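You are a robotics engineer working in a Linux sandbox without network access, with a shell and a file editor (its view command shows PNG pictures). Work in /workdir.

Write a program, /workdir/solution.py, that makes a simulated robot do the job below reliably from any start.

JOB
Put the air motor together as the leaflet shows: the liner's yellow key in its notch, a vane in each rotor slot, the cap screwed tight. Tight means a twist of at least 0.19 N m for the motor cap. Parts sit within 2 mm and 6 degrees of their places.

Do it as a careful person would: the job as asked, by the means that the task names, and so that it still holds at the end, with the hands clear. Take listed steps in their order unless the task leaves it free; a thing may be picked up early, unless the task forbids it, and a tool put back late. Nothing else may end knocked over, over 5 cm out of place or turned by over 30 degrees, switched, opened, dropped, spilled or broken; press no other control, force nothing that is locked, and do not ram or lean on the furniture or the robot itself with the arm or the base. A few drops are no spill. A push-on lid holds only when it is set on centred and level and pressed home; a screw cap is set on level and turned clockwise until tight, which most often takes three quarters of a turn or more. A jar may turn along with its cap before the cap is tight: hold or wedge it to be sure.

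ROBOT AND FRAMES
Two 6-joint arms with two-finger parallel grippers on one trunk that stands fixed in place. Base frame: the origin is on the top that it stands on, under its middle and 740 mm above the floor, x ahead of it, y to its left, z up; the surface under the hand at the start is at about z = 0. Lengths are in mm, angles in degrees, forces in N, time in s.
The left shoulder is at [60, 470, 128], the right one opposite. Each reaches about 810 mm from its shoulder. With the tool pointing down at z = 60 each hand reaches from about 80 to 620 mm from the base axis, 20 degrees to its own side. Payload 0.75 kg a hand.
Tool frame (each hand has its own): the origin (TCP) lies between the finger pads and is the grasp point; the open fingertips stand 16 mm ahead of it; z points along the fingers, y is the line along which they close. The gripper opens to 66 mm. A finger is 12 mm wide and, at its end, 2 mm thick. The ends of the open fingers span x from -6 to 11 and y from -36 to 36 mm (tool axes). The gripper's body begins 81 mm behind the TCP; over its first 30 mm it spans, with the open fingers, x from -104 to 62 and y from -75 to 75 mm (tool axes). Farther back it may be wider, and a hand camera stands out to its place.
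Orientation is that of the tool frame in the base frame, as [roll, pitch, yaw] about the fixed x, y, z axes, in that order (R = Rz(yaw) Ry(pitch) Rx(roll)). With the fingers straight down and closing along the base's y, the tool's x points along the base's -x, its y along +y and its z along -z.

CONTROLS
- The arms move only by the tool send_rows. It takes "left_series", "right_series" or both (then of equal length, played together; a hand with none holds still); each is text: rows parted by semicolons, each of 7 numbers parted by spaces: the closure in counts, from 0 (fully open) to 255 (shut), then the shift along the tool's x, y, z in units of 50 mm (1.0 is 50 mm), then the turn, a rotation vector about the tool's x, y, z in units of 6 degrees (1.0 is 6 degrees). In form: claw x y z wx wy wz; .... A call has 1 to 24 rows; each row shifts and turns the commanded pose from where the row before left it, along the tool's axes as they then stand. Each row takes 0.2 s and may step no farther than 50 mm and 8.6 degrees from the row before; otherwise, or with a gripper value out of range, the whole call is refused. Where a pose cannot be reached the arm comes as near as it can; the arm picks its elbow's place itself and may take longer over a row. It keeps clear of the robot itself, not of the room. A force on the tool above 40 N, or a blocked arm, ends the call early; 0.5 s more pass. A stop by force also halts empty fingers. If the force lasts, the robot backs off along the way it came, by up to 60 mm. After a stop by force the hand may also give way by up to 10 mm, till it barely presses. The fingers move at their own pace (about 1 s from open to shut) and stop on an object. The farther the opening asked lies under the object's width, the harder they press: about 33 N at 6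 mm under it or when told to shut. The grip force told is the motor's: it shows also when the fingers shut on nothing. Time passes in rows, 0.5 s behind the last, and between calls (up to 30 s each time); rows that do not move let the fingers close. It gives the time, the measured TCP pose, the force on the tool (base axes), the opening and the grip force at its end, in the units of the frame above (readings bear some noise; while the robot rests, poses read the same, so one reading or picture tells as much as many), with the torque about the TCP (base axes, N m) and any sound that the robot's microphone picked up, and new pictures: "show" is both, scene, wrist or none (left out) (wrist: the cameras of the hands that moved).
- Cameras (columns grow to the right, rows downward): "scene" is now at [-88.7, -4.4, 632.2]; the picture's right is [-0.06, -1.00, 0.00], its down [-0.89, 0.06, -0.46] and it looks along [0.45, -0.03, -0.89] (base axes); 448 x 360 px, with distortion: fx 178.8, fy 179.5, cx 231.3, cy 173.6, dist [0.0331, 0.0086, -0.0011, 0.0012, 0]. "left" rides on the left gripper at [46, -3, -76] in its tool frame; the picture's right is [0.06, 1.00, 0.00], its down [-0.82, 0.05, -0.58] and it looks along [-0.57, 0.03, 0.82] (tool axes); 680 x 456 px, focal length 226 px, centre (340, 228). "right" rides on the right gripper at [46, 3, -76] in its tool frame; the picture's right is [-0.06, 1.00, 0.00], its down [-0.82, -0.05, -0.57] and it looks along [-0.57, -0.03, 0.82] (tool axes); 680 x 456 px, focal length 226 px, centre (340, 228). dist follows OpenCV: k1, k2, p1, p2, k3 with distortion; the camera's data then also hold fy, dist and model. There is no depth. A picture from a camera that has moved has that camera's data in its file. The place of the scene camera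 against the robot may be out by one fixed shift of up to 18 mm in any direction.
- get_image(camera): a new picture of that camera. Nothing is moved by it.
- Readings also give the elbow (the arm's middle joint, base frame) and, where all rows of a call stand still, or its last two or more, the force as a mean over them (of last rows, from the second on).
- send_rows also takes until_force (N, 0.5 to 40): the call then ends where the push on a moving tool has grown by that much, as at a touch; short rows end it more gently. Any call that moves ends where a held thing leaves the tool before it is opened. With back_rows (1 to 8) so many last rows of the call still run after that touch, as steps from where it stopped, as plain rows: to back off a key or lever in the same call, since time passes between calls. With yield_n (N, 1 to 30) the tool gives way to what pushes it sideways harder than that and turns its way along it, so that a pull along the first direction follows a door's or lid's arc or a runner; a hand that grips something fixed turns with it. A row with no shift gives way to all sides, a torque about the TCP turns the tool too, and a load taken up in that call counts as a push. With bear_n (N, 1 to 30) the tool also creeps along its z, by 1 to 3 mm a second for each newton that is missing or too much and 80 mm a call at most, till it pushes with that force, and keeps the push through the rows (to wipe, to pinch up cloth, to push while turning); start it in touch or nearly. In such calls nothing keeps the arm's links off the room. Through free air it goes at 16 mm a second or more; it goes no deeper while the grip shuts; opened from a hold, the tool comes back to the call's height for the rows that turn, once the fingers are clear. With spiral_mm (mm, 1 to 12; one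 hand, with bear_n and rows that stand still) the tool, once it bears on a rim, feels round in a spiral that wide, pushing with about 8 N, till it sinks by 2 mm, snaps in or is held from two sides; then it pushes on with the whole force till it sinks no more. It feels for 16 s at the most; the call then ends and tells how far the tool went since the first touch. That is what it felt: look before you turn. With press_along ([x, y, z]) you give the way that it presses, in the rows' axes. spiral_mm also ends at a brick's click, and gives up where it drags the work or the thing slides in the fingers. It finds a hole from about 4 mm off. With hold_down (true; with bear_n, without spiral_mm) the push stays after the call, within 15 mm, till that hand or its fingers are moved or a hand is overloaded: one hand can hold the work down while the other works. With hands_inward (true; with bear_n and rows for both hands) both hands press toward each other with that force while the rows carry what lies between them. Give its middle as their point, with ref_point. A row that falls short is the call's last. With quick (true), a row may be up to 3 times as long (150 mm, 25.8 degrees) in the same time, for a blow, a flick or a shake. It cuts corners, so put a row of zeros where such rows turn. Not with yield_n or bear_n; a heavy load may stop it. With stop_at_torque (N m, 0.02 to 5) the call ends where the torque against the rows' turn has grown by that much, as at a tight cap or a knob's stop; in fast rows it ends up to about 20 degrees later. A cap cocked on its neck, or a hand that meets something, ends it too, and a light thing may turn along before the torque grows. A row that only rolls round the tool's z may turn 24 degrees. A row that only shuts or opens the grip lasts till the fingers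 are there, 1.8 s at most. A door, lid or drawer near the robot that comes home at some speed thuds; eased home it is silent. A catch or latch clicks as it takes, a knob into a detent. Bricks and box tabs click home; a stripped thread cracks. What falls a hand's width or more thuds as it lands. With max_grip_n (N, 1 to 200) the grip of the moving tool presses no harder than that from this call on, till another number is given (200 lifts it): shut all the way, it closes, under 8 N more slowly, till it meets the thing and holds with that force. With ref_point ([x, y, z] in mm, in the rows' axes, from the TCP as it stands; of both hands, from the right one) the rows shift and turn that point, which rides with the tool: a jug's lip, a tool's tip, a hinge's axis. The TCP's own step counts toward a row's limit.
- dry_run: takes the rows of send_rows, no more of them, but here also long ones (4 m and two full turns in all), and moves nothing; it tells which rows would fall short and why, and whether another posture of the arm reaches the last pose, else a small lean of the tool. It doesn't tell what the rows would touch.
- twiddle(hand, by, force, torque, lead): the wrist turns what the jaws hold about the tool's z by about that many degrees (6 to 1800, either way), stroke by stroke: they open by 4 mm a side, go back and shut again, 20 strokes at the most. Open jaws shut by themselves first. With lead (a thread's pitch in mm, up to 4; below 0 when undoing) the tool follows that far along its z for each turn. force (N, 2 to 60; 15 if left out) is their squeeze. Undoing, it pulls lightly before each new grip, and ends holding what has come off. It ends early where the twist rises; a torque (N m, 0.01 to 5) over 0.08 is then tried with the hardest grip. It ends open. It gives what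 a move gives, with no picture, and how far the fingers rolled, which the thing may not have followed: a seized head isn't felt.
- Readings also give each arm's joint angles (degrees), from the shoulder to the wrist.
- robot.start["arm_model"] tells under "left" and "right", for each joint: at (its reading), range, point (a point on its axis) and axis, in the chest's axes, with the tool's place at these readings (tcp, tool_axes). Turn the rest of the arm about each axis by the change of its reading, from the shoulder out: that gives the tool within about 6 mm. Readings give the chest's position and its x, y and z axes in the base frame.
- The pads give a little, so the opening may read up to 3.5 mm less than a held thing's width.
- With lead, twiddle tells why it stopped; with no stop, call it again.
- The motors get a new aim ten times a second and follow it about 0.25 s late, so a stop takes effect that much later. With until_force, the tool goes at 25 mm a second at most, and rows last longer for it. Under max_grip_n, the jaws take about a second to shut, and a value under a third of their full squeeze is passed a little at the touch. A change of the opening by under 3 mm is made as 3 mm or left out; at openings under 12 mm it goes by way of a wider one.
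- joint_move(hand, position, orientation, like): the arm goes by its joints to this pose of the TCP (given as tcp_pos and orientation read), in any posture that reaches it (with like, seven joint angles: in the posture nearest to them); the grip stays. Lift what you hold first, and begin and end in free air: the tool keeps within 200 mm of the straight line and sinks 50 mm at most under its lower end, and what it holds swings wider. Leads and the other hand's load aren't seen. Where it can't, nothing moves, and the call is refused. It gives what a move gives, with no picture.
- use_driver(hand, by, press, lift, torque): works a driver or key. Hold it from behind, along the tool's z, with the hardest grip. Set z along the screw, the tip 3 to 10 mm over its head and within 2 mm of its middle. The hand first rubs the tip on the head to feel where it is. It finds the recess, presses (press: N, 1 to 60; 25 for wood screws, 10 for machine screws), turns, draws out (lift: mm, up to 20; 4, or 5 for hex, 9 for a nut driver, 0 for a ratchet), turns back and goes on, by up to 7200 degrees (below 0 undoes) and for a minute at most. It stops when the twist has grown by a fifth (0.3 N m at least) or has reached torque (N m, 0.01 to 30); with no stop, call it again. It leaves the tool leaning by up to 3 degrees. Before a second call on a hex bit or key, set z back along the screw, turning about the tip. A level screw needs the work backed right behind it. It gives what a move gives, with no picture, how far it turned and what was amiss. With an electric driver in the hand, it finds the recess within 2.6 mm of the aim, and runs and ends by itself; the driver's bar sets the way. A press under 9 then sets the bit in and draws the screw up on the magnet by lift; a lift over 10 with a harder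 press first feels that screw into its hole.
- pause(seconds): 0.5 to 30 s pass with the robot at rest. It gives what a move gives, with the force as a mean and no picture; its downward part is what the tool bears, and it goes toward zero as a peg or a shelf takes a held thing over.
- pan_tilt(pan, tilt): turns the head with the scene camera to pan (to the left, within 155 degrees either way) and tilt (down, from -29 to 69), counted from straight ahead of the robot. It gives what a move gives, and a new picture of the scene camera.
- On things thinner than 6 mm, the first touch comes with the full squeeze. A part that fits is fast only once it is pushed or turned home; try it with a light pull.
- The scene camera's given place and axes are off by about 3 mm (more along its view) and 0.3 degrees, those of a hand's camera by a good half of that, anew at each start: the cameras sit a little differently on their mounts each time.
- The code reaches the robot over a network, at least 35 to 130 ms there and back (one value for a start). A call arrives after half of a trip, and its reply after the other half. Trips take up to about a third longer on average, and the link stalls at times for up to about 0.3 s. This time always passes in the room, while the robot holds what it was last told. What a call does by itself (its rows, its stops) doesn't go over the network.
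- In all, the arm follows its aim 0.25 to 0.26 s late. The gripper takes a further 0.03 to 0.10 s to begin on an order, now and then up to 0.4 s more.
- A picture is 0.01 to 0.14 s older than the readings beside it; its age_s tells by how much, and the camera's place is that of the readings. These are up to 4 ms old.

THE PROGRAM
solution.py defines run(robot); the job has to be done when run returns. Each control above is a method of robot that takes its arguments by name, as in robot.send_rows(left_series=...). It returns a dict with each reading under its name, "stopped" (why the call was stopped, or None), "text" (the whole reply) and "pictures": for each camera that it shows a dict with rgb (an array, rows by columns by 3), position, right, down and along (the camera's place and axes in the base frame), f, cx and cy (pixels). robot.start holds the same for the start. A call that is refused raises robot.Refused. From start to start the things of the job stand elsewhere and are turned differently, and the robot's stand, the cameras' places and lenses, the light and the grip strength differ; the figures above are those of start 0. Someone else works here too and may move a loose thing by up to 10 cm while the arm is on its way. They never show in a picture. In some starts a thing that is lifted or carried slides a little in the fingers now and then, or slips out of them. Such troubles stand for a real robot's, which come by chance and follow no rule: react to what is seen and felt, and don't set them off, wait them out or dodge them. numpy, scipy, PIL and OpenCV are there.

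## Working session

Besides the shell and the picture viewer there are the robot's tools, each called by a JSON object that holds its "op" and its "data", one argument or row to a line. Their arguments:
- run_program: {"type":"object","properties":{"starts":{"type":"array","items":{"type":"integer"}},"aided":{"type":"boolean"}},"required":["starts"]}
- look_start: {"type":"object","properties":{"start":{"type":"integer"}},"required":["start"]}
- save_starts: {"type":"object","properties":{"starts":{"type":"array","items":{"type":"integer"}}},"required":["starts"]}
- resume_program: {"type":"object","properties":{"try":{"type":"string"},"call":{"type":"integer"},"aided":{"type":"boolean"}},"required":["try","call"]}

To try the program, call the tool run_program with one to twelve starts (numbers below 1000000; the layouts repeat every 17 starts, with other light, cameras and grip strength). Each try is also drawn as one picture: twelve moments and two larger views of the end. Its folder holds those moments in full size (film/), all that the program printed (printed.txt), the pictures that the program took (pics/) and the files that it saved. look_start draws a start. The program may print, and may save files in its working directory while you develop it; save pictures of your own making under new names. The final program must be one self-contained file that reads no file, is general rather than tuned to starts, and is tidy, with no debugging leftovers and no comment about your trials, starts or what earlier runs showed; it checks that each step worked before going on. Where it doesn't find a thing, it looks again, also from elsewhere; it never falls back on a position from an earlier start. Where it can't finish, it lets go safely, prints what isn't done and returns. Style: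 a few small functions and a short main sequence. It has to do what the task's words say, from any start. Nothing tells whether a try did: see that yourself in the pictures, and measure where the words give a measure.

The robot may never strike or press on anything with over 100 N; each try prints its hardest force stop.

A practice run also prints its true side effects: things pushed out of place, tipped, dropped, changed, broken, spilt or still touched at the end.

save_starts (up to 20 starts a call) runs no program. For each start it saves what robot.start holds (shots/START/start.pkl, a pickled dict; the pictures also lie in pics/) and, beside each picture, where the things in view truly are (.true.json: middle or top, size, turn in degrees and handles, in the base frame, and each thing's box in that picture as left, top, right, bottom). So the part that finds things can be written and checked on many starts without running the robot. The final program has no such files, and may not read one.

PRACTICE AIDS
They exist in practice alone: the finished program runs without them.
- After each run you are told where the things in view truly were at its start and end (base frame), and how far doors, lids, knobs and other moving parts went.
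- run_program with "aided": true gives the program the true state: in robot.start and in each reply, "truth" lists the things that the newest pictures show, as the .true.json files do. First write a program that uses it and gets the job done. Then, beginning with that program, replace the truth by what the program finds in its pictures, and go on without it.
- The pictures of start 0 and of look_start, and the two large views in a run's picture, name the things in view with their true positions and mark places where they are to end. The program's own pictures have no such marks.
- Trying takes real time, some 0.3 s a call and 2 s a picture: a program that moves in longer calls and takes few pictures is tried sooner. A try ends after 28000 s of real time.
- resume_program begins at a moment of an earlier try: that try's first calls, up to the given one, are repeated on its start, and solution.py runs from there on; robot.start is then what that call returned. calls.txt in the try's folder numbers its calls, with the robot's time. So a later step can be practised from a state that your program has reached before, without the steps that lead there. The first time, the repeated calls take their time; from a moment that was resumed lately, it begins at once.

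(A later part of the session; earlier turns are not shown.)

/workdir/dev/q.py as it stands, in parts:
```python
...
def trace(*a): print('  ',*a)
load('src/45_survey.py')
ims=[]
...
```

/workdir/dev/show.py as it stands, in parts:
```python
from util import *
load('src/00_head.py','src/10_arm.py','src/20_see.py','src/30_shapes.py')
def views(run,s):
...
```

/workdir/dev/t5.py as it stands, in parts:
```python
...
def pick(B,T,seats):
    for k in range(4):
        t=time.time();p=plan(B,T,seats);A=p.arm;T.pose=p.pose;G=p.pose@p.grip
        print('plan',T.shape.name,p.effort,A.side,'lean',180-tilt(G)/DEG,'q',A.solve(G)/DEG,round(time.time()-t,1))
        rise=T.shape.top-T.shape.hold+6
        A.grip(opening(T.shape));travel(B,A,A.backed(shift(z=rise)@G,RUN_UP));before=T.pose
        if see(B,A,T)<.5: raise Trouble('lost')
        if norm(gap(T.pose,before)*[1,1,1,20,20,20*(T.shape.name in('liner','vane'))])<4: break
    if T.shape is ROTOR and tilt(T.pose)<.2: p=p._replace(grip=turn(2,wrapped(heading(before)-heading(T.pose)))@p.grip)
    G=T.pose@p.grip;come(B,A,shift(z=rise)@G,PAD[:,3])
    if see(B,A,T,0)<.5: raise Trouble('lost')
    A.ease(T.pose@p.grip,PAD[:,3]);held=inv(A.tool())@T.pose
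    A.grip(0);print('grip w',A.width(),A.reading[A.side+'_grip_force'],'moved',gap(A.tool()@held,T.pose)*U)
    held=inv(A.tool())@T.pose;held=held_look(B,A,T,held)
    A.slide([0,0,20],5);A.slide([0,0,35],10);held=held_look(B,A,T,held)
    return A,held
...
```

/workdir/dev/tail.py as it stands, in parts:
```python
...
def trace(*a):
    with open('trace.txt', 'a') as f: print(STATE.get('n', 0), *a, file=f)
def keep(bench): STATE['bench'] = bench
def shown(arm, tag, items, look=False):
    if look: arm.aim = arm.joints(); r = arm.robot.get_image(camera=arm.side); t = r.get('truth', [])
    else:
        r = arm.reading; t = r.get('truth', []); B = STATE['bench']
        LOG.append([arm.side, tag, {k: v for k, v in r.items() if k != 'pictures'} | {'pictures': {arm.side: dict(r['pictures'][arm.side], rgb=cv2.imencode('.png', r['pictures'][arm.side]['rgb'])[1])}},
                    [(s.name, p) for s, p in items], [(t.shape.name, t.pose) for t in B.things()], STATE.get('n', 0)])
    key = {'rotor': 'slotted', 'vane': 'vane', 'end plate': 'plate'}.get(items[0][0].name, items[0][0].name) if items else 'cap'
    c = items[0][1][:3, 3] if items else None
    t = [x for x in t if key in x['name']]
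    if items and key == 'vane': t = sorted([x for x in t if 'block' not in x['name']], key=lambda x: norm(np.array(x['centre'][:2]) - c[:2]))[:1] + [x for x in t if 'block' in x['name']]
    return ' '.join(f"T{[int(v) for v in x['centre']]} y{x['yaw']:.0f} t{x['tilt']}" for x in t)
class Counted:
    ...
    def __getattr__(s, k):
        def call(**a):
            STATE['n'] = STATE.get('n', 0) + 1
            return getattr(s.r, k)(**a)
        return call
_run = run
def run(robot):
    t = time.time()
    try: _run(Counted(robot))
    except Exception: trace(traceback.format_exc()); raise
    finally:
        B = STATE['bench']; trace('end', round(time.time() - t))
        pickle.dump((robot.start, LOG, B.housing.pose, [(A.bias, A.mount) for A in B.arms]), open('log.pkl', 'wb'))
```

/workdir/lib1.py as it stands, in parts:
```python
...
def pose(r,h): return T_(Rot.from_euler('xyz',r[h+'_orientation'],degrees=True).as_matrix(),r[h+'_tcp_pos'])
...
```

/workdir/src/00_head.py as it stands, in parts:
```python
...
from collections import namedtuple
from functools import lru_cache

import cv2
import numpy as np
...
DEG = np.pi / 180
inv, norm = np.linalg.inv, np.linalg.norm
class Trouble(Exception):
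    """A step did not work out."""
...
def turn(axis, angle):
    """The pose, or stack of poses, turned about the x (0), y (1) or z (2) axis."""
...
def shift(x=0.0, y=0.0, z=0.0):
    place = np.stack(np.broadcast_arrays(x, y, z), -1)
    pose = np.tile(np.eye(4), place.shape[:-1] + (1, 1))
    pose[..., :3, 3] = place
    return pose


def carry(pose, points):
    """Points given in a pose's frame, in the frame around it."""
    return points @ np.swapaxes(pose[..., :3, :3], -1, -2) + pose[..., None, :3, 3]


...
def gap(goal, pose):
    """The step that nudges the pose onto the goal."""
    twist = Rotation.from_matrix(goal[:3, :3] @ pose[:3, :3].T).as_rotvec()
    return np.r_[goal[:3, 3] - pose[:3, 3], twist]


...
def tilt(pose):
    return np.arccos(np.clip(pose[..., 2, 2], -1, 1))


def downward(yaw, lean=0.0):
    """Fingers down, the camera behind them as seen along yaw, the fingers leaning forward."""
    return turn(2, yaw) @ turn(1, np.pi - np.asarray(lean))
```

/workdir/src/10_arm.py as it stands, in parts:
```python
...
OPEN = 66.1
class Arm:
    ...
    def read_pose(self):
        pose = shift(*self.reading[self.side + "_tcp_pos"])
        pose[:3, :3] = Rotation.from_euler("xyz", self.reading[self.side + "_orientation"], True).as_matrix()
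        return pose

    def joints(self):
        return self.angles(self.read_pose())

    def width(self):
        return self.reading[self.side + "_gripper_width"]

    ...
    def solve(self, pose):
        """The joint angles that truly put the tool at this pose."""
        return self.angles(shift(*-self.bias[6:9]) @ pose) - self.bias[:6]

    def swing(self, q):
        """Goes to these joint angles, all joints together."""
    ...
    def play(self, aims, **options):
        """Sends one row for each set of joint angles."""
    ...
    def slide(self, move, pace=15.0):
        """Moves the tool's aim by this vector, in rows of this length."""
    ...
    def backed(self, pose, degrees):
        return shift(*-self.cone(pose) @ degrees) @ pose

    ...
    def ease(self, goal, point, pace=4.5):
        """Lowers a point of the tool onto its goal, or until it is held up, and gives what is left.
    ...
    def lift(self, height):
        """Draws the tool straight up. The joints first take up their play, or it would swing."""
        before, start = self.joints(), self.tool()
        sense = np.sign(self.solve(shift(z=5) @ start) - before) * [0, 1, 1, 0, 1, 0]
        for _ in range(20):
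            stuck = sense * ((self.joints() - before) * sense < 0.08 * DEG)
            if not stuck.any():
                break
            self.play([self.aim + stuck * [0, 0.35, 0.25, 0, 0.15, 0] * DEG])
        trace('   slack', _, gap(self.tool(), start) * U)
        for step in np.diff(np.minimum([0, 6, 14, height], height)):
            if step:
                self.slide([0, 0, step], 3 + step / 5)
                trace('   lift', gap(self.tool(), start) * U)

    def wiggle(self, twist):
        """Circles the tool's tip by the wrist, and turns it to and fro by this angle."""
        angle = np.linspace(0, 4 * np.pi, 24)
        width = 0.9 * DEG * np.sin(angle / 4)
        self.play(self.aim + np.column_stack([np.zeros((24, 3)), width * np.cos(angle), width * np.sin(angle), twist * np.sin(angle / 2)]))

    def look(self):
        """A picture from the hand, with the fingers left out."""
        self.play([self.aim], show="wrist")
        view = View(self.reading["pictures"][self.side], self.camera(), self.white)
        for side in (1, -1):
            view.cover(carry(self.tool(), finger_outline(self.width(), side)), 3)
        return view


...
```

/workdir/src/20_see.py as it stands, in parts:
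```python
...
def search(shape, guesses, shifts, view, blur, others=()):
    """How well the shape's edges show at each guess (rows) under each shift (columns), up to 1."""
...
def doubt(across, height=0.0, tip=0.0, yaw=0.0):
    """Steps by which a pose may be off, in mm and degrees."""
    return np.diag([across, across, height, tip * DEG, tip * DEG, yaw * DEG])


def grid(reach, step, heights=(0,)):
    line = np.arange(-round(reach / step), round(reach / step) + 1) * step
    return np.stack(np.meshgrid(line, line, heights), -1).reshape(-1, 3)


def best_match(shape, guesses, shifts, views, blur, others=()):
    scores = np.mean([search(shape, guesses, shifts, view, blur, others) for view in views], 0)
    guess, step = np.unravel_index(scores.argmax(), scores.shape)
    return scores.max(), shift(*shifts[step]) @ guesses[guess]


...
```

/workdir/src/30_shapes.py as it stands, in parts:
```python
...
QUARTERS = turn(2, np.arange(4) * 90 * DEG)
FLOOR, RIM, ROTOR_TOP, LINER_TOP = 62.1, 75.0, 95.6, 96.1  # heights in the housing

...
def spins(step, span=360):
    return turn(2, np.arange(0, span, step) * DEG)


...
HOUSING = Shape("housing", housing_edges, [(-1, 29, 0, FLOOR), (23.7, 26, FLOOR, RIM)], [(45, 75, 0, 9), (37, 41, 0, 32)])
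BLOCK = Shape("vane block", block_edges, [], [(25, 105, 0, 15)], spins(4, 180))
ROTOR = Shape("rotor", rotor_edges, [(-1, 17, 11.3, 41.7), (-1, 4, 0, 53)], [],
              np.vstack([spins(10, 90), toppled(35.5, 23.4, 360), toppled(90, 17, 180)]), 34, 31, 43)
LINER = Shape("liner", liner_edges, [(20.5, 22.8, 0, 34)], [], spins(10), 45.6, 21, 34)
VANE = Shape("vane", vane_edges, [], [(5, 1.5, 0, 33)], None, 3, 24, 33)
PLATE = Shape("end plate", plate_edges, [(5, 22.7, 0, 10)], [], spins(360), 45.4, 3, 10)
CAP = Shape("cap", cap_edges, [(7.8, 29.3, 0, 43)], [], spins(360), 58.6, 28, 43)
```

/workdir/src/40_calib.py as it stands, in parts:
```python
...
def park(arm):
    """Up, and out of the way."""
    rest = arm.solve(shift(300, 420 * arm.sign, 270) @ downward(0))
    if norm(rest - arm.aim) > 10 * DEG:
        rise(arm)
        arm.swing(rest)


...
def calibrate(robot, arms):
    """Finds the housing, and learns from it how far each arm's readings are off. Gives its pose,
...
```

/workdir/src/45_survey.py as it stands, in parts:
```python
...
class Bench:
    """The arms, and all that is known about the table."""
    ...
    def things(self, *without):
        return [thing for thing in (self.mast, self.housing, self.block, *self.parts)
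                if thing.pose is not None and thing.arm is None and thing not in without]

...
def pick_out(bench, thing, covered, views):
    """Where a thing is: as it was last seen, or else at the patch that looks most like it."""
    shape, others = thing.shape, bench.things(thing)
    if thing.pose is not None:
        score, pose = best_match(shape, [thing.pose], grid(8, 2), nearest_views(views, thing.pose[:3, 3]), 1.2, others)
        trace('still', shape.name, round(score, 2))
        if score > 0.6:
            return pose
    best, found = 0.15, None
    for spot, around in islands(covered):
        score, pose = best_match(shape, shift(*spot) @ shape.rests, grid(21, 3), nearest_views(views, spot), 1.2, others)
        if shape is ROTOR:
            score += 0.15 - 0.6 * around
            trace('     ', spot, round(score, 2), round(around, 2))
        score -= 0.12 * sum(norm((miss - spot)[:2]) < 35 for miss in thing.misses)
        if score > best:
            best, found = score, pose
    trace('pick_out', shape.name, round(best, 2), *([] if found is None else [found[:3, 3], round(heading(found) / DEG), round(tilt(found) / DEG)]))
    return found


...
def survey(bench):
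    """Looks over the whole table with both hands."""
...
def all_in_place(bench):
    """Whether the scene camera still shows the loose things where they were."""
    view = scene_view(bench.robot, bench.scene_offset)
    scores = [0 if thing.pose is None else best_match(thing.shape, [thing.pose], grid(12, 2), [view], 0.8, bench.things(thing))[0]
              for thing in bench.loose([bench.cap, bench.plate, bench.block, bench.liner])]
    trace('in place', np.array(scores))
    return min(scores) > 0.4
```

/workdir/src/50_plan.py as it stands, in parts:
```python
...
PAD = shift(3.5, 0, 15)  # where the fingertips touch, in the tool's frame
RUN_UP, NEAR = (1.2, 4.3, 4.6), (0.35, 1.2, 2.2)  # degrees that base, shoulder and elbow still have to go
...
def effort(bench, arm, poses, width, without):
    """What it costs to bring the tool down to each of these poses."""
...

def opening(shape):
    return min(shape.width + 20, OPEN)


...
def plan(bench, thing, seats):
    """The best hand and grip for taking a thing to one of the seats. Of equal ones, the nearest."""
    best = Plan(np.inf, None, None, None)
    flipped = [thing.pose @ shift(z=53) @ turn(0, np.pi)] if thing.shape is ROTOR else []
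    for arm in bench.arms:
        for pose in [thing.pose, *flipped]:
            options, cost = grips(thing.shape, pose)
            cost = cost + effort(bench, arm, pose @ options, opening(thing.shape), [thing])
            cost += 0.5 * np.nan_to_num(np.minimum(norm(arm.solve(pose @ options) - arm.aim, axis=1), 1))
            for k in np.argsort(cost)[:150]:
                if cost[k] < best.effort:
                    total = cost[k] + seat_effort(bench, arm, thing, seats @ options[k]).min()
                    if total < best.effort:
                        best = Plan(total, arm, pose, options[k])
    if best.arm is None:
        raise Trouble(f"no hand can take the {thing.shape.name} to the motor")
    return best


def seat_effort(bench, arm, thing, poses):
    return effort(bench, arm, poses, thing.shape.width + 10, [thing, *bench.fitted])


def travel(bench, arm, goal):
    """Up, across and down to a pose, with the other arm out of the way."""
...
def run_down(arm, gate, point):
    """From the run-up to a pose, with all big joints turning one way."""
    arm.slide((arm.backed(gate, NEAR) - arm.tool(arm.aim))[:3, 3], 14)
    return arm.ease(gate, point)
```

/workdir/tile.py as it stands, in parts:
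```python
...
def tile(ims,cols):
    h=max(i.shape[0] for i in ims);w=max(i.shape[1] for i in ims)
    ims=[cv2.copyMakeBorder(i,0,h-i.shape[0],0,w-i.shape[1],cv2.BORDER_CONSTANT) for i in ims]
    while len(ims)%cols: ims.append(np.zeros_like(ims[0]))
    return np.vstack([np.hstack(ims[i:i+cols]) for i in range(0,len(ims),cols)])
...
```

```bash
cd /workdir && python3 - <<'E'
s=open('src/00_head.py').read()
s=s.replace('from functools import lru_cache\n','from functools import lru_cache\nfrom itertools import groupby\n')
open('src/00_head.py','w').write(s)

s=open('src/10_arm.py').read()
s=s.replace('''    def look(self):''','''    def roll(self, angle):
        """Turns the last joint alone to this angle, and gives the torque against a clockwise turn."""
        goal = np.r_[self.aim[:5], angle]
        self.play([*np.linspace(self.aim, goal, 2 + int(abs(angle - self.aim[5]) / (21 * DEG)))[1:], goal, goal])
        return -self.read_pose()[:3, 2] @ self.reading[self.side + "_torque"]

    def look(self):''')
s=s.replace('''        for step in np.diff(np.minimum([0, 6, 14, height], height)):
            if step:
                self.slide([0, 0, step], 3 + step / 5)
                trace('   lift', gap(self.tool(), start) * U)
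''','''        self.slide([0, 0, height], 4)
        trace('   lift', gap(self.tool(), start) * U)
''')
open('src/10_arm.py','w').write(s)

s=open('src/45_survey.py').read()
s=s.replace("shape.rests, grid(21, 3), nearest_views","shape.rests, shifts, nearest_views")
s=s.replace("    best, found = 0.15, None\n","    best, found, shifts = 0.15, None, grid(45 if shape is BLOCK else 21, 3)\n")
s=s.replace("return min(scores) > 0.4","return min(scores) > 0.55")
open('src/45_survey.py','w').write(s)

s=open('src/50_plan.py').read()
s=s.replace('''    """From the run-up to a pose, with all big joints turning one way."""
''','''    """By way of the run-up to a pose, with all big joints turning one way."""
    arm.swing(arm.solve(arm.backed(gate, RUN_UP)))
''')
open('src/50_plan.py','w').write(s)
E
cat > src/60_work.py <<'E'
# ------------------------------------------------------------------ close looks

def middle(thing):
    return carry(thing.pose, np.array([[0, 0, 26.5 * (thing.shape is ROTOR)]]))[0] * [1, 1, 0]


def move_along(things, pose):
    """Notes a new pose for the first thing. The others ride with it."""
    move = pose @ inv(things[0].pose)
    for thing in things:
        if thing.pose is not None:
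            thing.pose = move @ thing.pose


def sight_block(bench, view, reach):
    block, others = bench.block, bench.things(bench.block)
    guess = best_match(BLOCK, block.pose @ turn(2, np.array([-3, 0, 3]) * DEG), grid(reach, 1.5), [view], 1.5, others)[1]
    seen = fit(BLOCK, guess, [view], doubt(3, 1.5, 0.1, 3), others)
    trace('  block', round(seen.share, 2), gap(seen.pose, block.pose) * U)
    if seen.share > 0.6:
        move_along(bench.loose([block, *bench.vanes]), seen.pose)


def sight_motor(bench, view, *held):
    """Finds out where this hand sees the housing, and how the rotor stands in it."""
    housing, rotor = bench.housing, bench.rotor
    seen = fit(HOUSING, housing.pose, [view], doubt(0.7, 0.7, 0.02, 0.2), [*bench.things(housing), *held])
    trace('  housing', round(seen.share, 2), gap(seen.pose, housing.pose) * U)
    if seen.share > 0.5:
        move_along([housing, *bench.fitted], seen.pose)
    if rotor in bench.fitted and bench.plate not in bench.fitted:
        others = [*bench.things(rotor), *held]
        guess = best_match(ROTOR, rotor.pose @ turn(2, np.arange(-20, 21, 4) * DEG), grid(1, 1), [view], 1.2, others)[1]
        seen = fit(ROTOR, guess, [view], doubt(0.7, 0.3, 0.1, 5), others)
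        trace('  rotor', round(seen.share, 2), gap(seen.pose, rotor.pose) * U)
        if seen.share > 0.45:
            move_along([rotor, *(vane for vane in bench.vanes if vane in bench.fitted)], seen.pose)


def sight(bench, arm, thing, anew):
    """Takes a close look at a part on the table. Anew, it may lie in any way."""
    view, shape, others = arm.look(), thing.shape, bench.things(thing)
    if shape is VANE:
        sight_block(bench, view, 12 if anew else 3)
        guess = best_match(VANE, [thing.pose], grid(6 if anew else 2, 0.5), [view], 1.2, others)[1]
        seen = fit(VANE, guess, [view], doubt(1, 0.4, 0.5, 0.5), others)
    else:
        guesses, reach = (shift(*middle(thing)) @ shape.rests, 22) if anew else ([thing.pose], 4)
        guess = best_match(shape, guesses, grid(reach, 2), [view], 2.0, others)[1]
        seen = fit(shape, guess, [view], doubt(3, 1, 3 if tilt(guess) > 0.2 else 0.3, 8), others)
    trace('  sight', shape.name, round(seen.share, 2), gap(seen.pose, thing.pose) * U, 'tilt', round(tilt(seen.pose) / DEG), shown(arm, 'sight', [(shape, seen.pose)]))
    if seen.share < 0.45:
        thing.misses.append(middle(thing))
        thing.pose = None
        raise Trouble(f"the {shape.name} is not where it was")
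    thing.pose = seen.pose


def sight_held(bench, thing):
    """Finds out how the part sits in the fingers, in which it may have slid or swivelled."""
    arm, shape, others = thing.arm, thing.shape, bench.things()
    view, tool = arm.look(), arm.tool()
    slips = tool @ PAD @ turn(1, np.arange(-24, 25, 4) * DEG) @ inv(PAD) @ thing.held
    slipped = best_match(shape, slips, grid(8, 1)[:, [0, 2, 1]] @ tool[:3, :3].T, [view], 1.5, others)[1]
    spread = np.diag([1.5, 0.5, 1.5, 0.6 * DEG, 3 * DEG, (0.3 if shape is VANE else 2) * DEG]) @ np.kron(np.eye(2), tool[:3, :3].T)
    firm, loose = (fit(shape, guess, [view], spread, others) for guess in (tool @ thing.held, slipped))
    seen = loose if loose.share > firm.share + 0.08 else firm
    trace('  held', shape.name, round(firm.share, 2), round(loose.share, 2), gap(inv(tool) @ seen.pose, thing.held) * U, 'w', arm.width(), shown(arm, 'held', [(shape, seen.pose)]))
    if seen.share < 0.3:
        raise Trouble(f"the {shape.name} can't be made out in the fingers")
    thing.held, thing.pose = inv(tool) @ seen.pose, seen.pose
    return view


def height_over(bench, view, thing, seat):
    """How far above this seat the part shows; infinite if it does not show there."""
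    heights = np.arange(-3, 20, 0.5)
    scores = search(thing.shape, [seat], grid(0.7, 0.7, heights), view, 1.0, bench.things(thing)).reshape(9, -1).max(0)
    trace('  height', thing.shape.name, heights[scores.argmax()], round(scores.max(), 2), scores[::3])
    return heights[scores.argmax()] if scores.max() > 0.2 else np.inf


# ------------------------------------------------------------------ taking a part

def holds(arm, shape):
    return arm.claw == 255 and max(shape.width - 4.5, 0.9) < arm.width() < shape.width + 2


def approach(bench, thing):
    """Brings an open hand just above a part, looking and planning until both agree."""
    clear = shift(z=thing.shape.top - thing.shape.hold + 6)
    for looks in range(5):
        _, arm, thing.pose, grip = plan(bench, thing, seats(bench, thing))
        stand = arm.backed(clear @ thing.pose @ grip, RUN_UP)
        trace(' plan', thing.shape.name, round(_, 2), arm.side, 'lean', round(180 - tilt(stand) / DEG), 'q', arm.solve(thing.pose @ grip) / DEG)
        if looks and norm(gap(stand, arm.tool(arm.aim)) * [1, 1, 0.3, 40, 40, 40]) < 12:
            run_down(arm, clear @ thing.pose @ grip, PAD[:, 3])
            return arm, grip
        arm.grip(opening(thing.shape))
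        travel(bench, arm, stand)
        sight(bench, arm, thing, anew=True)
    raise Trouble(f"the {thing.shape.name} won't show clearly")


def take(bench, thing):
    if thing.pose is None or not all_in_place(bench):
        survey(bench)
    if thing.pose is None:
        raise Trouble(f"the {thing.shape.name} was not found")
    arm, grip = approach(bench, thing)
    sight(bench, arm, thing, anew=False)
    if norm(gap(thing.pose @ grip, arm.tool())[:2]) > 3 or arm.ease(thing.pose @ grip, PAD[:, 3])[2] < -2.5:
        raise Trouble(f"the fingers did not get round the {thing.shape.name}")
    arm.grip(0)
    trace('  grip', arm.width(), arm.reading[arm.side + '_grip_force'], gap(arm.tool(), thing.pose @ grip) * U)
    if not holds(arm, thing.shape):
        raise Trouble(f"the fingers missed the {thing.shape.name}")
    held = inv(arm.tool()) @ thing.pose
    off_middle = carry(held, np.array([[0, 0, thing.shape.hold]]))[0, 1]
    thing.arm, thing.held, thing.taken_from = arm, shift(y=-off_middle) @ held, thing.pose
    arm.lift(28)
    view = sight_held(bench, thing)
    if thing.shape is VANE:
        sight_block(bench, view, 9)


# ------------------------------------------------------------------ fitting a part

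ENTRY = {"rotor": 9.8, "liner": 33.5, "vane": 33.4, "end plate": 9.2, "cap": 34}  # how far above its seat a part enters
RELEASE = {"rotor": 0, "liner": 0, "vane": 14, "end plate": 0, "cap": -1}  # and how far above it the fingers open


def seats(bench, thing):
    """The poses in which a part may end."""
    housing = bench.housing.pose
    if thing.shape is ROTOR:  # slots aslant to the arm that brings the vanes, so that it can lean along each
        bearing = np.arctan2(*(housing[:2, 3] - bench.arms[0].shoulder[:2])[::-1])
        slants = turn(2, bearing + np.array([38, 45, 52]) * DEG)[:, None] @ QUARTERS
        return shift(*housing[:3, 3] + [0, 0, FLOOR - 9.8]) @ slants.reshape(-1, 4, 4)
    if thing.shape is LINER:
        return housing @ shift(z=FLOOR) @ spins(360)
    if thing.shape is VANE:
        return bench.rotor.pose @ QUARTERS[bench.vanes.index(thing)] @ shift(11.9, 0, 9.8) @ spins(180)
    if thing.shape is PLATE:
        return shift(*(bench.rotor.pose - housing)[:2, 3]) @ housing @ shift(z=LINER_TOP) @ spins(15)
    return housing @ shift(z=CAP_ON) @ spins(15)


def best_seat(bench, thing):
    options = seats(bench, thing)
    tools = options @ inv(thing.held)
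    costs = seat_effort(bench, thing.arm, thing, tools) + detour(thing.arm, tools)
    if np.isinf(costs.min()):
        raise Trouble(f"the {thing.shape.name} can't be brought to its seat as it is held")
    return options[costs.argmin()]


def line_up(bench, thing):
    """Brings the held part to just above where it enters, and gives its seat."""
    arm, above = thing.arm, shift(z=ENTRY[thing.shape.name] + 2)
    for _ in range(3):
        travel(bench, arm, arm.backed(above @ best_seat(bench, thing) @ inv(thing.held), RUN_UP))
        sight_motor(bench, sight_held(bench, thing), thing)
        seat = best_seat(bench, thing)
        run_down(arm, above @ seat @ inv(thing.held), thing.held[:, 3])
        sight_held(bench, thing)
        miss = gap(above @ seat, thing.pose)
        trace('  gate', miss * U, 'q', arm.joints() / DEG)
        if norm(miss[:2]) < 1.3 and norm(miss[3:]) < 2.5 * DEG:
            break
    return seat


def put(bench, thing):
    arm, shape = thing.arm, thing.shape
    seat = line_up(bench, thing)
    goal, lag = shift(z=RELEASE[shape.name]) @ seat @ inv(thing.held), arm.aim - arm.joints()
    for wiggles in range(3):
        if wiggles:
            trace('  WIGGLE')
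            arm.wiggle(8 * DEG)
        left = arm.ease(goal, thing.held[:, 3])
        arm.play([arm.joints() + lag]) if left[2] > -3 else None
        if left[2] > -3:
            break
    else:
        raise Trouble(f"the {shape.name} does not go in")
    thing.arm, thing.pose = None, seat
    arm.grip(min(shape.width + 12, OPEN))
    arm.lift(34)
    bench.fitted.append(thing)
    view = arm.look()
    sight_motor(bench, view)
    height_over(bench, view, thing, thing.pose)
    trace(' done', shown(arm, 'done', [(shape, thing.pose)]))
    park(arm)


def withdraw(bench):
    """After a trouble: up and clear, with a part that is still held, or else with open fingers."""
    for arm in bench.arms:
        for thing in bench.parts:
            if thing.arm is arm and not holds(arm, thing.shape):
                thing.arm = thing.pose = None
        if all(thing.arm is not arm for thing in bench.parts) and arm.claw == 255:
            arm.grip(min(arm.width() + 14, OPEN))
        if arm.tool()[2, 3] < 160:
            arm.lift(35)
        park(arm)


def install(bench, thing):
    for _ in range(6):
        try:
            if thing.arm is None:
                take(bench, thing)
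            put(bench, thing)
            return
        except Trouble as trouble:
            print(f"Trying again: {trouble}.")
            trace('TROUBLE', trouble)
            withdraw(bench)
    raise Trouble(f"the {thing.shape.name} could not be fitted")


# ------------------------------------------------------------------ screwing the cap

def stroke(bench, arm, grip):
    """From where to where the last joint can turn with the hand on the cap."""
    q = np.tile(arm.solve(grip), (29, 1))
    q[:, 5] = np.linspace(-140, 140, 29) * DEG
    free = np.isfinite(effort(bench, arm, arm.tool(q), OPEN, bench.fitted))
    span = max((list(run) for able, run in groupby(range(29), free.item) if able), key=len, default=[])
    return q[span, 5]


def turn_cap(arm, start, end):
    """Turns the cap, stroke by stroke, until it resists. Gives the twist that it then bears."""
    for _ in range(int(6 * 360 * DEG / (end - start))):
        idle = abs(arm.roll(start))
        arm.grip(0)
        if not holds(arm, CAP):
            raise Trouble("the fingers missed the cap")
        twists = [0]
        while arm.aim[5] < end:
            twists.append(arm.roll(arm.aim[5] + (20 if twists[-1] < 0.1 else 5) * DEG) - idle)
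            if min(twists[-2:]) > 0.3 or min(twists[-12:]) > 0.22:
                trace('  tight', _, round(idle, 2), np.array(twists))
                return min(twists[-2:])
        trace('  stroke', _, round(idle, 2), np.array(twists), arm.tool()[:3, 3])
        arm.grip(OPEN)
    raise Trouble("the cap turns without getting tight")


def screw_tight(bench):
    tip = np.array([0, 0, 15, 1])
    arm = min(bench.arms, key=lambda arm: norm(arm.shoulder[:2] - bench.housing.pose[:2, 3]))
    grips = bench.cap.pose @ shift(z=CAP.hold) @ downward(np.arange(0, 360, 15) * DEG) @ shift(z=-tip[2])
    span = stroke(bench, arm, grips[0])
    trace(' screw', arm.side, span[[0, -1]] / DEG, arm.solve(grips[0]) / DEG)
    if len(span) < 7:
        raise Trouble("there is no room to turn the cap")
    grip = grips[np.argmin(np.abs(arm.solve(grips)[:, 5] - span.mean()))]
    arm.grip(OPEN)
    travel(bench, arm, arm.backed(shift(z=21) @ grip, RUN_UP))
    run_down(arm, shift(z=21) @ grip, tip)
    if arm.ease(grip, tip)[2] < -3:
        raise Trouble("the fingers did not get round the cap")
    turn_cap(arm, span[0], span[-1])
    arm.grip(OPEN)
    arm.lift(40)
    view = arm.look()
    sight_motor(bench, view)
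    height_over(bench, view, bench.cap, shift(z=CAP_HOME - CAP_ON) @ bench.cap.pose)
    trace(' done', shown(arm, 'screwed', [(CAP, bench.cap.pose)]))
    park(arm)


def run(robot):
    bench = Bench(robot)
    keep(bench)
    bench.housing.pose, bench.scene_offset = calibrate(robot, bench.arms)
    for part in bench.parts:
        install(bench, part)
    screw_tight(bench)
E
python3 - <<'E'
s=open('/workdir/src/30_shapes.py').read()
s=s.replace("FLOOR, RIM, ROTOR_TOP, LINER_TOP = 62.1, 75.0, 95.6, 96.1  # heights in the housing","FLOOR, RIM, LINER_TOP, CAP_ON, CAP_HOME = 62.1, 75.0, 96.1, 72.0, 67.7  # heights in the housing")
open('/workdir/src/30_shapes.py','w').write(s)
s=open('/workdir/src/50_plan.py').read()
s=s.replace('''            cost = cost + effort(bench, arm, pose @ options, opening(thing.shape), [thing])
            cost += 0.5 * np.nan_to_num(np.minimum(norm(arm.solve(pose @ options) - arm.aim, axis=1), 1))
''','''            cost = cost + effort(bench, arm, pose @ options, opening(thing.shape), [thing]) + detour(arm, pose @ options)
''')
s=s.replace('''def opening(shape):''','''def detour(arm, poses):
    """A small cost for poses that lie far from where the arm is."""
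    return 0.5 * np.fmin(norm(arm.solve(poses) - arm.aim, axis=-1), 1)


def opening(shape):''')
s=s.replace("The best hand and grip for taking a thing to one of the seats. Of equal ones, the nearest.","The best hand and grip for taking a thing to one of the seats.")
open('/workdir/src/50_plan.py','w').write(s)
s=open('/workdir/dev/tail.py').read()
s=s.replace("""            return getattr(s.r, k)(**a)
""","""            t = time.time()
            try: return getattr(s.r, k)(**a)
            finally: STATE['t'] = STATE.get('t', 0) + time.time() - t
""").replace("trace('end', round(time.time() - t))","trace('end', round(time.time() - t), 'robot', round(STATE['t']))")
open('/workdir/dev/tail.py','w').write(s)
E
cat src/*.py dev/tail.py > solution.py && python3 -c "import solution"
```

```text
(no output)
```

{"op": "run_program", "data": {
  "starts": [0,7,16,12],
  "aided": true
}}

```text
start 0: the program crashed; ended at 306 s after 244 calls; force stops 0; side effects: motor vane is still touched; picture: runs/022_start0/film.png
truly, at the start (base frame, mm): slotted rotor middle [211.0, 37.0, 27.0], turned -149.0 degrees; rotor vane middle [266.0, 253.0, 21.0], turned -17.0 degrees; rotor vane middle [256.0, 219.0, 21.0], turned -17.0 degrees; rotor vane middle [246.0, 184.0, 21.0], turned -17.0 degrees; rotor vane middle [235.0, 150.0, 21.0], turned -17.0 degrees; cylinder liner middle [414.0, -102.0, 17.0], turned 23.0 degrees; brass end plate middle [405.0, -232.0, 5.0], turned 168.0 degrees; motor cap middle [252.0, -175.0, 22.0], turned 152.0 degrees; vane block middle [261.0, 234.0, 8.0], turned -107.0 degrees; leaflet middle [602.0, -15.0, 133.0], turned -88.0 degrees
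truly, at the end (base frame, mm): slotted rotor middle [345.0, -50.0, 79.0], turned 169.0 degrees; rotor vane middle [314.0, 421.0, 238.0], turned -1.0 degrees; cylinder liner middle [343.0, -50.0, 79.0], turned -90.0 degrees; brass end plate middle [405.0, -232.0, 5.0], turned 168.0 degrees; motor cap middle [252.0, -175.0, 22.0], turned 152.0 degrees; vane block middle [262.0, 235.0, 8.0], turned -107.0 degrees; notebook middle [675.0, 430.0, 7.0], turned -84.0 degrees
Trying again: the vane can't be made out in the fingers.
Trying again: the vane can't be made out in the fingers.
Trying again: the vane can't be made out in the fingers.
Trying again: the vane can't be made out in the fingers.
Trying again: the vane can't be made out in the fingers.
Trying again: the vane can't be made out in the fingers.
Traceback (most recent call last):
  File "solution.py", line 1222, in run
    try: _run(Counted(robot))
         ~~~~^^^^^^^^^^^^^^^^
  File "solution.py", line 1188, in run
    install(bench, part)
    ~~~~~~~^^^^^^^^^^^^^
  File "solution.py", line 1127, in install
    raise Trouble(f"the {thing.shape.name} could not be fitted")
<run_path>.Trouble: the vane could not be fitted

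start 7: the program crashed; ended at 237 s after 204 calls; force stops 0; side effects: motor vane is still touched; picture: runs/022_start7/film.png
truly, at the start (base frame, mm): slotted rotor middle [404.0, 225.0, 27.0], turned 55.0 degrees; rotor vane middle [233.0, 177.0, 21.0], turned 9.0 degrees; rotor vane middle [239.0, 142.0, 21.0], turned 9.0 degrees; rotor vane middle [245.0, 106.0, 21.0], turned 9.0 degrees; rotor vane middle [250.0, 70.0, 21.0], turned 9.0 degrees; cylinder liner middle [384.0, -173.0, 17.0], turned 119.0 degrees; brass end plate middle [306.0, -349.0, 5.0], turned 13.0 degrees; motor cap middle [264.0, -50.0, 22.0], turned -98.0 degrees; vane block middle [237.0, 157.0, 8.0], turned -81.0 degrees; leaflet middle [623.0, -127.0, 133.0], turned -73.0 degrees
truly, at the end (base frame, mm): slotted rotor middle [345.0, -50.0, 79.0], turned 68.0 degrees; rotor vane middle [296.0, 416.0, 244.0], turned 2.0 degrees; cylinder liner middle [343.0, -50.0, 79.0], turned -91.0 degrees; brass end plate middle [306.0, -349.0, 5.0], turned 13.0 degrees; motor cap middle [264.0, -50.0, 22.0], turned -98.0 degrees; vane block middle [237.0, 157.0, 8.0], turned -81.0 degrees
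Trying again: the vane can't be made out in the fingers.
Trying again: the vane can't be made out in the fingers.
Trying again: the vane can't be brought to its seat as it is held.
Trying again: the vane can't be brought to its seat as it is held.
Trying again: the vane can't be brought to its seat as it is held.
Trying again: the vane can't be brought to its seat as it is held.
Traceback (most recent call last):
  File "solution.py", line 1222, in run
    try: _run(Counted(robot))
         ~~~~^^^^^^^^^^^^^^^^
  File "solution.py", line 1188, in run
    install(bench, part)
    ~~~~~~~^^^^^^^^^^^^^
  File "solution.py", line 1127, in install
    raise Trouble(f"the {thing.shape.name} could not be fitted")
<run_path>.Trouble: the vane could not be fitted

start 16: the program crashed; ended at 82 s after 55 calls; force stops 0; side effects: none; picture: runs/022_start16/film.png
truly, at the start (base frame, mm): slotted rotor middle [385.0, -35.0, 17.0], turned -88.0 degrees; rotor vane middle [336.0, 177.0, 21.0], turned -24.0 degrees; rotor vane middle [321.0, 144.0, 21.0], turned -24.0 degrees; rotor vane middle [307.0, 111.0, 21.0], turned -24.0 degrees; rotor vane middle [292.0, 78.0, 21.0], turned -24.0 degrees; cylinder liner middle [282.0, -226.0, 17.0], turned -107.0 degrees; brass end plate middle [169.0, -65.0, 5.0], turned -60.0 degrees; motor cap middle [298.0, -349.0, 22.0], turned 172.0 degrees; vane block middle [328.0, 159.0, 8.0], turned -114.0 degrees; leaflet middle [559.0, -133.0, 133.0], turned -106.0 degrees; notebook middle [625.0, 380.0, 7.0], turned -84.0 degrees
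truly, at the end (base frame, mm): slotted rotor middle [385.0, -35.0, 17.0], turned -88.0 degrees; rotor vane middle [336.0, 177.0, 21.0], turned -24.0 degrees; rotor vane middle [307.0, 111.0, 21.0], turned -24.0 degrees; rotor vane middle [292.0, 78.0, 21.0], turned -24.0 degrees; cylinder liner middle [282.0, -226.0, 17.0], turned -107.0 degrees; brass end plate middle [169.0, -65.0, 5.0], turned -60.0 degrees; motor cap middle [298.0, -349.0, 22.0], turned 172.0 degrees; vane block middle [328.0, 159.0, 8.0], turned -114.0 degrees; notebook middle [625.0, 380.0, 7.0], turned -84.0 degrees; leaflet middle [559.0, -133.0, 133.0], turned -106.0 degrees
Trying again: no hand can take the rotor to the motor.
Trying again: no hand can take the rotor to the motor.
Trying again: no hand can take the rotor to the motor.
Trying again: no hand can take the rotor to the motor.
Trying again: no hand can take the rotor to the motor.
Trying again: no hand can take the rotor to the motor.
Traceback (most recent call last):
  File "solution.py", line 1222, in run
    try: _run(Counted(robot))
         ~~~~^^^^^^^^^^^^^^^^
  File "solution.py", line 1188, in run
    install(bench, part)
    ~~~~~~~^^^^^^^^^^^^^
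  File "solution.py", line 1127, in install
    raise Trouble(f"the {thing.shape.name} could not be fitted")
<run_path>.Trouble: the rotor could not be fitted

start 12: the program ran to its end; ended at 661 s after 616 calls; force stops 0; side effects: none; picture: runs/022_start12/film.png
truly, at the start (base frame, mm): slotted rotor middle [336.0, 315.0, 27.0], turned 17.0 degrees; rotor vane middle [184.0, 310.0, 21.0], turned -5.0 degrees; cylinder liner middle [116.0, 36.0, 17.0], turned -154.0 degrees; brass end plate middle [115.0, -242.0, 5.0], turned 148.0 degrees; motor cap middle [337.0, -267.0, 22.0], turned -109.0 degrees; torch middle [615.0, -470.0, 22.0], turned -105.0 degrees; vane block middle [182.0, 291.0, 8.0], turned -95.0 degrees; notebook middle [575.0, 480.0, 7.0], turned -84.0 degrees
truly, at the end (base frame, mm): slotted rotor middle [245.0, 0.0, 79.0], turned -16.0 degrees; brass end plate middle [245.0, 0.0, 101.0], turned 148.0 degrees; motor cap middle [245.0, 0.0, 89.0], turned -48.0 degrees; vane block middle [185.0, 289.0, 8.0], turned -96.0 degrees; notebook middle [575.0, 480.0, 7.0], turned -84.0 degrees; torch middle [615.0, -470.0, 22.0], turned -105.0 degrees; leaflet middle [438.0, 18.0, 133.0], turned -97.0 degrees
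```

```bash
cd /workdir; cat > dev/tr.sh <<'E'
#!/bin/bash
# usage: tr.sh run start [from] [to]
grep -v "   ease\|   slack\|   lift\|^[0-9]*        \[" /workdir/runs/$1_start$2/trace.txt | awk -v a=${3:-0} -v b=${4:-9999} '$1+0>=a && $1+0<=b' | sed 's/  */ /g; s/\[ /[/g' | cut -c1-${W:-170}
E
chmod +x dev/tr.sh; dev/tr.sh 022 0 160 | head -32; echo; dev/tr.sh 022 7 150 | head -32; echo; dev/tr.sh 022 12 | grep "height\|stroke\|tight\|screw\|end\|gate\|WIG"; tail -qn1 runs/022_start*/trace.txt
```

```text
164 housing 0.89 [0.51 0.69 0.34 -0. 0. 0.07]
164 rotor 0.76 [0.12 -0.25 0.04 0.01 -0.01 -0.51]
164 height liner 0.5 0.68 [0.58 0.65 0.67 0.66 0.62 0.62 0.59 0.53 0.47 0.38 0.35 0.31 0.25 0.22 0.2 0.16]
164 done T[343, -50, 79] y-90 t0
167 in place [0.88 0.7 0.92]
167 plan vane 3.22 left lean 25 q [-42.38 15.89 111.43 -4.91 73.42 -20.17]
171 block 0.96 [0.16 0.51 -0.32 0. -0. 0.25]
171 sight vane 0.95 [0.67 -1.05 -0.04 0.27 -0.19 -0.05] tilt 0 T[266, 253, 21] y-17 t0 T[261, 234, 8] y-107 t0
171 plan vane 2.87 left lean 25 q [-42.52 16.04 111.23 -4.73 73.41 -20.65]
178 block 0.9 [0.26 0.14 -0.18 0. -0. 0.02]
178 sight vane 0.93 [-0.41 -0.58 0.03 -0.1 0.03 -0.01] tilt 0 T[266, 253, 21] y-17 t0 T[261, 234, 8] y-107 t0
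183 grip 1.9 32.9 [0.76 1.03 -0.86 0.2 -0.01 -0.07]
191 held vane 0.0 0.0 [-0. -0. 0. 0. 0. 0.] w 1.9 T[268, 253, 51] y-17 t0 T[262, 235, 8] y-107 t0
191 TROUBLE the vane can't be made out in the fingers
198 held vane 0.0 0.0 [0. 0. -0. -0. 0. 0.] w 1.9 T[344, -44, 161] y170 t1 T[262, 235, 8] y-107 t0
198 TROUBLE the vane can't be made out in the fingers
202 held vane 0.0 0.67 [9.97 0.12 9.01 0.4 8.24 0.05] w 1.9 T[344, -44, 162] y170 t1 T[262, 235, 8] y-107 t0
202 housing 0.82 [-0.07 0.45 0.1 0. -0. 0.02]
202 rotor 0.76 [-0.74 0.25 0.02 0. 0.01 -2.17]
229 held vane 0.65 0.67 [1.24 -0. 0.35 0. 1.42 0. ] w 1.9 T[351, -52, 121] y168 t7 T[262, 235, 8] y-107 t0
229 gate [-5.71 1.8 -2.84 0.66 1.95 -0.05] q [-68.61 45.87 37.57 18.92 83.23 125.77]
231 held vane 0.0 0.0 [-0. -0. -0. -0. -0. -0.] w 1.9 T[331, -37, 167] y168 t11 T[262, 235, 8] y-107 t0
231 TROUBLE the vane can't be made out in the fingers
235 held vane 0.0 0.0 [-0.63 -0.05 -0.17 -0.02 0.76 -0. ] w 1.9 T[331, -38, 157] y169 t11 T[262, 235, 8] y-107 t0
235 TROUBLE the vane can't be made out in the fingers
239 held vane 0.0 0.0 [0.2 0.01 0.06 0. -0.08 -0. ] w 1.9 T[330, -37, 155] y169 t11 T[262, 235, 8] y-107 t0
239 TROUBLE the vane can't be made out in the fingers
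243 held vane 0.0 0.0 [0.11 -0. 0.03 0. -0.21 0. ] w 1.9 T[329, -37, 155] y168 t11 T[262, 235, 8] y-107 t0
243 TROUBLE the vane can't be made out in the fingers
244 Traceback (most recent call last):
244 end 258 robot 225

163 housing 0.81 [0.18 0.13 0.01 0. -0. 0. ]
163 rotor 0.72 [0.01 0.01 0.11 0. -0.01 1.25]
163 height liner -1.0 0.68 [0.61 0.66 0.65 0.6 0.54 0.46 0.41 0.39 0.34 0.31 0.3 0.23 0.23 0.21 0.21 0.18]
163 done T[343, -50, 79] y-91 t0
166 in place [0.91 0.9 0.93]
166 plan vane 2.59 left lean 20 q [-50.94 19.68 102.73 -19.02 70.32 -50.75]
170 block 0.96 [1.65 -0.41 -0.34 -0. -0. 0.05]
170 sight vane 0.91 [-0.11 3.15 -0.07 0.2 0.06 0.19] tilt 0 T[239, 142, 21] y9 t0 T[237, 157, 8] y-81 t0
170 plan vane 2.22 left lean 20 q [-50.55 19.62 102.93 -18.9 70.4 -50.68]
177 block 0.96 [-0.24 0.2 0.02 -0. 0. -0.06]
177 sight vane 0.97 [-0.19 -0.02 -0.06 0.2 0.11 0.11] tilt 0 T[239, 142, 21] y9 t0 T[237, 157, 8] y-81 t0
182 grip 1.8 33.0 [0.27 0.19 -0.98 0.21 -0.02 -0. ]
191 held vane 0.0 0.0 [0. 0. -0. 0. 0. -0.] w 1.8 T[239, 140, 51] y10 t1 T[237, 157, 8] y-81 t0
191 TROUBLE the vane can't be made out in the fingers
199 held vane 0.0 0.0 [-0. 0. 0. 0. -0. 0.] w 1.8 T[332, -31, 172] y68 t2 T[237, 157, 8] y-81 t0
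199 TROUBLE the vane can't be made out in the fingers
203 held vane 0.0 0.54 [3.93 -0.29 9.23 -0.24 16.86 -0.05] w 1.8 T[333, -30, 173] y69 t1 T[237, 157, 8] y-81 t0
203 housing 0.7 [0.91 -0.69 0.61 0. 0. 0.02]
203 rotor 0.68 [-0.31 0.34 0.07 -0.01 -0.01 -0.24]
203 TROUBLE the vane can't be brought to its seat as it is held
204 TROUBLE the vane can't be brought to its seat as it is held
204 TROUBLE the vane can't be brought to its seat as it is held
204 TROUBLE the vane can't be brought to its seat as it is held
204 Traceback (most recent call last):
204 end 206 robot 169

50 pick_out end plate 0.97 [113. -240. 0.] 0 0
86 gate [1.44 0.11 0.33 -0.99 -0.74 0.38] q [-68.56 31.41 65.77 -4.2 79.71 -2.41]
96 gate [0.08 -0.31 0.62 -0.67 -0.23 0.09] q [-68.55 30.9 66.58 -3.85 78.9 -2.8 ]
108 height rotor -3.0 0.63 [0.63 0.62 0.62 0.57 0.55 0.47 0.38 0.26 0.19 0.14 0.12 0.11 0.09 0.08 0.08 0.09]
163 gate [-0.5 -0.1 -0.65 0.01 0.38 -0.47] q [68.76 31.96 61.31 -1.69 86.92 9.85]
184 height liner 0.0 0.53 [0.4 0.51 0.53 0.52 0.52 0.52 0.47 0.43 0.41 0.4 0.33 0.32 0.3 0.31 0.27 0.24]
220 gate [-2.83 0.07 8.18 1.11 8.2 0.36] q [-66.47 32.68 58.71 -5.72 86.11 -45.22]
230 gate [0.33 -0.94 3.51 -0.94 -0.54 0.09] q [-63.82 37.09 50.59 -11.68 94.06 -43.37]
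243 height vane 11.5 0.72 [0.61 0.6 0.62 0.63 0.65 0.65 0.67 0.68 0.7 0.7 0.72 0.71 0.68 0.68 0.67 0.66]
280 gate [0.21 0.18 -0.32 -0.12 -0.46 0.22] q [-67.42 28.06 66.18 -5.2 82.62 42.79]
296 height vane -2.5 0.68 [0.67 0.66 0.65 0.64 0.65 0.62 0.59 0.56 0.53 0.52 0.51 0.5 0.5 0.49 0.46 0.42]
334 gate [-0.04 -0.66 0.02 -0.3 0.15 0.31] q [-68.73 27.98 66.55 -5.54 81.79 -48.31]
347 height vane -2.0 0.53 [0.53 0.53 0.53 0.52 0.52 0.51 0.5 0.49 0.49 0.51 0.52 0.52 0.52 0.52 0.51 0.48]
384 gate [-0.47 -1.26 1.03 -0.49 -0.38 0.25] q [-68.97 32.41 59.23 -5.34 84.94 41.94]
394 gate [0.36 0.06 0.87 -0.23 -0.41 0.37] q [-69.14 32.64 58.8 -5.16 85.1 41.43]
412 height vane -1.5 0.77 [0.75 0.77 0.75 0.75 0.72 0.69 0.67 0.62 0.55 0.46 0.39 0.34 0.31 0.28 0.26 0.24]
415 plan end plate 0.5 right lean 0 q [76.25 -5.99 141.73 -0.84 44.66 1.69]
419 sight end plate 0.93 [0.53 0.14 0.48 0.02 -0. -0. ] tilt 0 T[115, -242, 5] y148 t0
419 plan end plate 0.13 right lean 0 q [76.13 -6.04 141.66 -0.84 44.76 1.58]
426 sight end plate 0.93 [0.12 0. 0.3 -0.07 0.02 -0. ] tilt 0 T[115, -242, 5] y148 t0
437 held end plate 0.92 0.92 [0.37 -0.05 -0.15 -0.09 1.08 0.02] w 45.2 T[116, -241, 35] y148 t1
441 held end plate 0.89 0.85 [0.06 0. -0.01 -0.1 0.11 0.02] w 45.2 T[250, -15, 169] y148 t0
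449 held end plate 0.9 0.73 [0.06 -0.01 -0.03 -0.01 0.1 0. ] w 45.2 T[245, 0, 112] y149 t1
449 gate [0.19 0.42 0.37 0.78 -0.3 0.02] q [68.65 31.68 63.32 -1. 84.89 -6.36]
460 height end plate -1.5 0.96 [0.96 0.96 0.96 0.96 0.95 0.93 0.85 0.69 0.57 0.48 0.42 0.38 0.35 0.31 0.27 0.18]
501 gate [0.35 1.1 0.23 1.47 -0.3 -0.01] q [68.66 32.99 56.26 -0.97 92.25 -6.37]
520 height cap -1.0 0.84 [0.8 0.83 0.81 0.82 0.74 0.56 0.44 0.41 0.38 0.36 0.35 0.34 0.34 0.34 0.32 0.32]
522 screw left [-140. 140.] [-68.04 29.42 68.17 -5.21 78.33 -124.36]
553 stroke 0 0.0 [0. 0.06 0.04 0.06 0.05 0.07 0.09 -0.01 0.05 -0.02 -0. 0.01 0.03 0.02 0.05] [238.97 5.06 112.65]
570 stroke 1 0.03 [0. 0.03 0.03 -0.02 0.05 0.04 0.01 0.07 0.05 0.04 -0.02 0.01 0. -0. 0.03] [239.56 4.87 111.48]
587 stroke 2 0.0 [0. 0.07 0.07 -0. 0.04 0.09 0.07 0.04 0.04 0.03 -0.03 0.03 0.01 0.02 0.07] [238.59 5.19 110.05]
605 tight 3 0.05 [0. -0.03 -0.02 0.01 0.02 0.01 -0.01 0.03 -0. 0.04 -0.05 0.03 0.34 0.29 0.67 0.49]
614 height cap 0.0 0.76 [0.72 0.74 0.76 0.73 0.67 0.53 0.42 0.38 0.36 0.33 0.34 0.32 0.33 0.34 0.34 0.33]
616 end 562 robot 508
244 end 258 robot 225
616 end 562 robot 508
55 end 88 robot 59
204 end 206 robot 169
```

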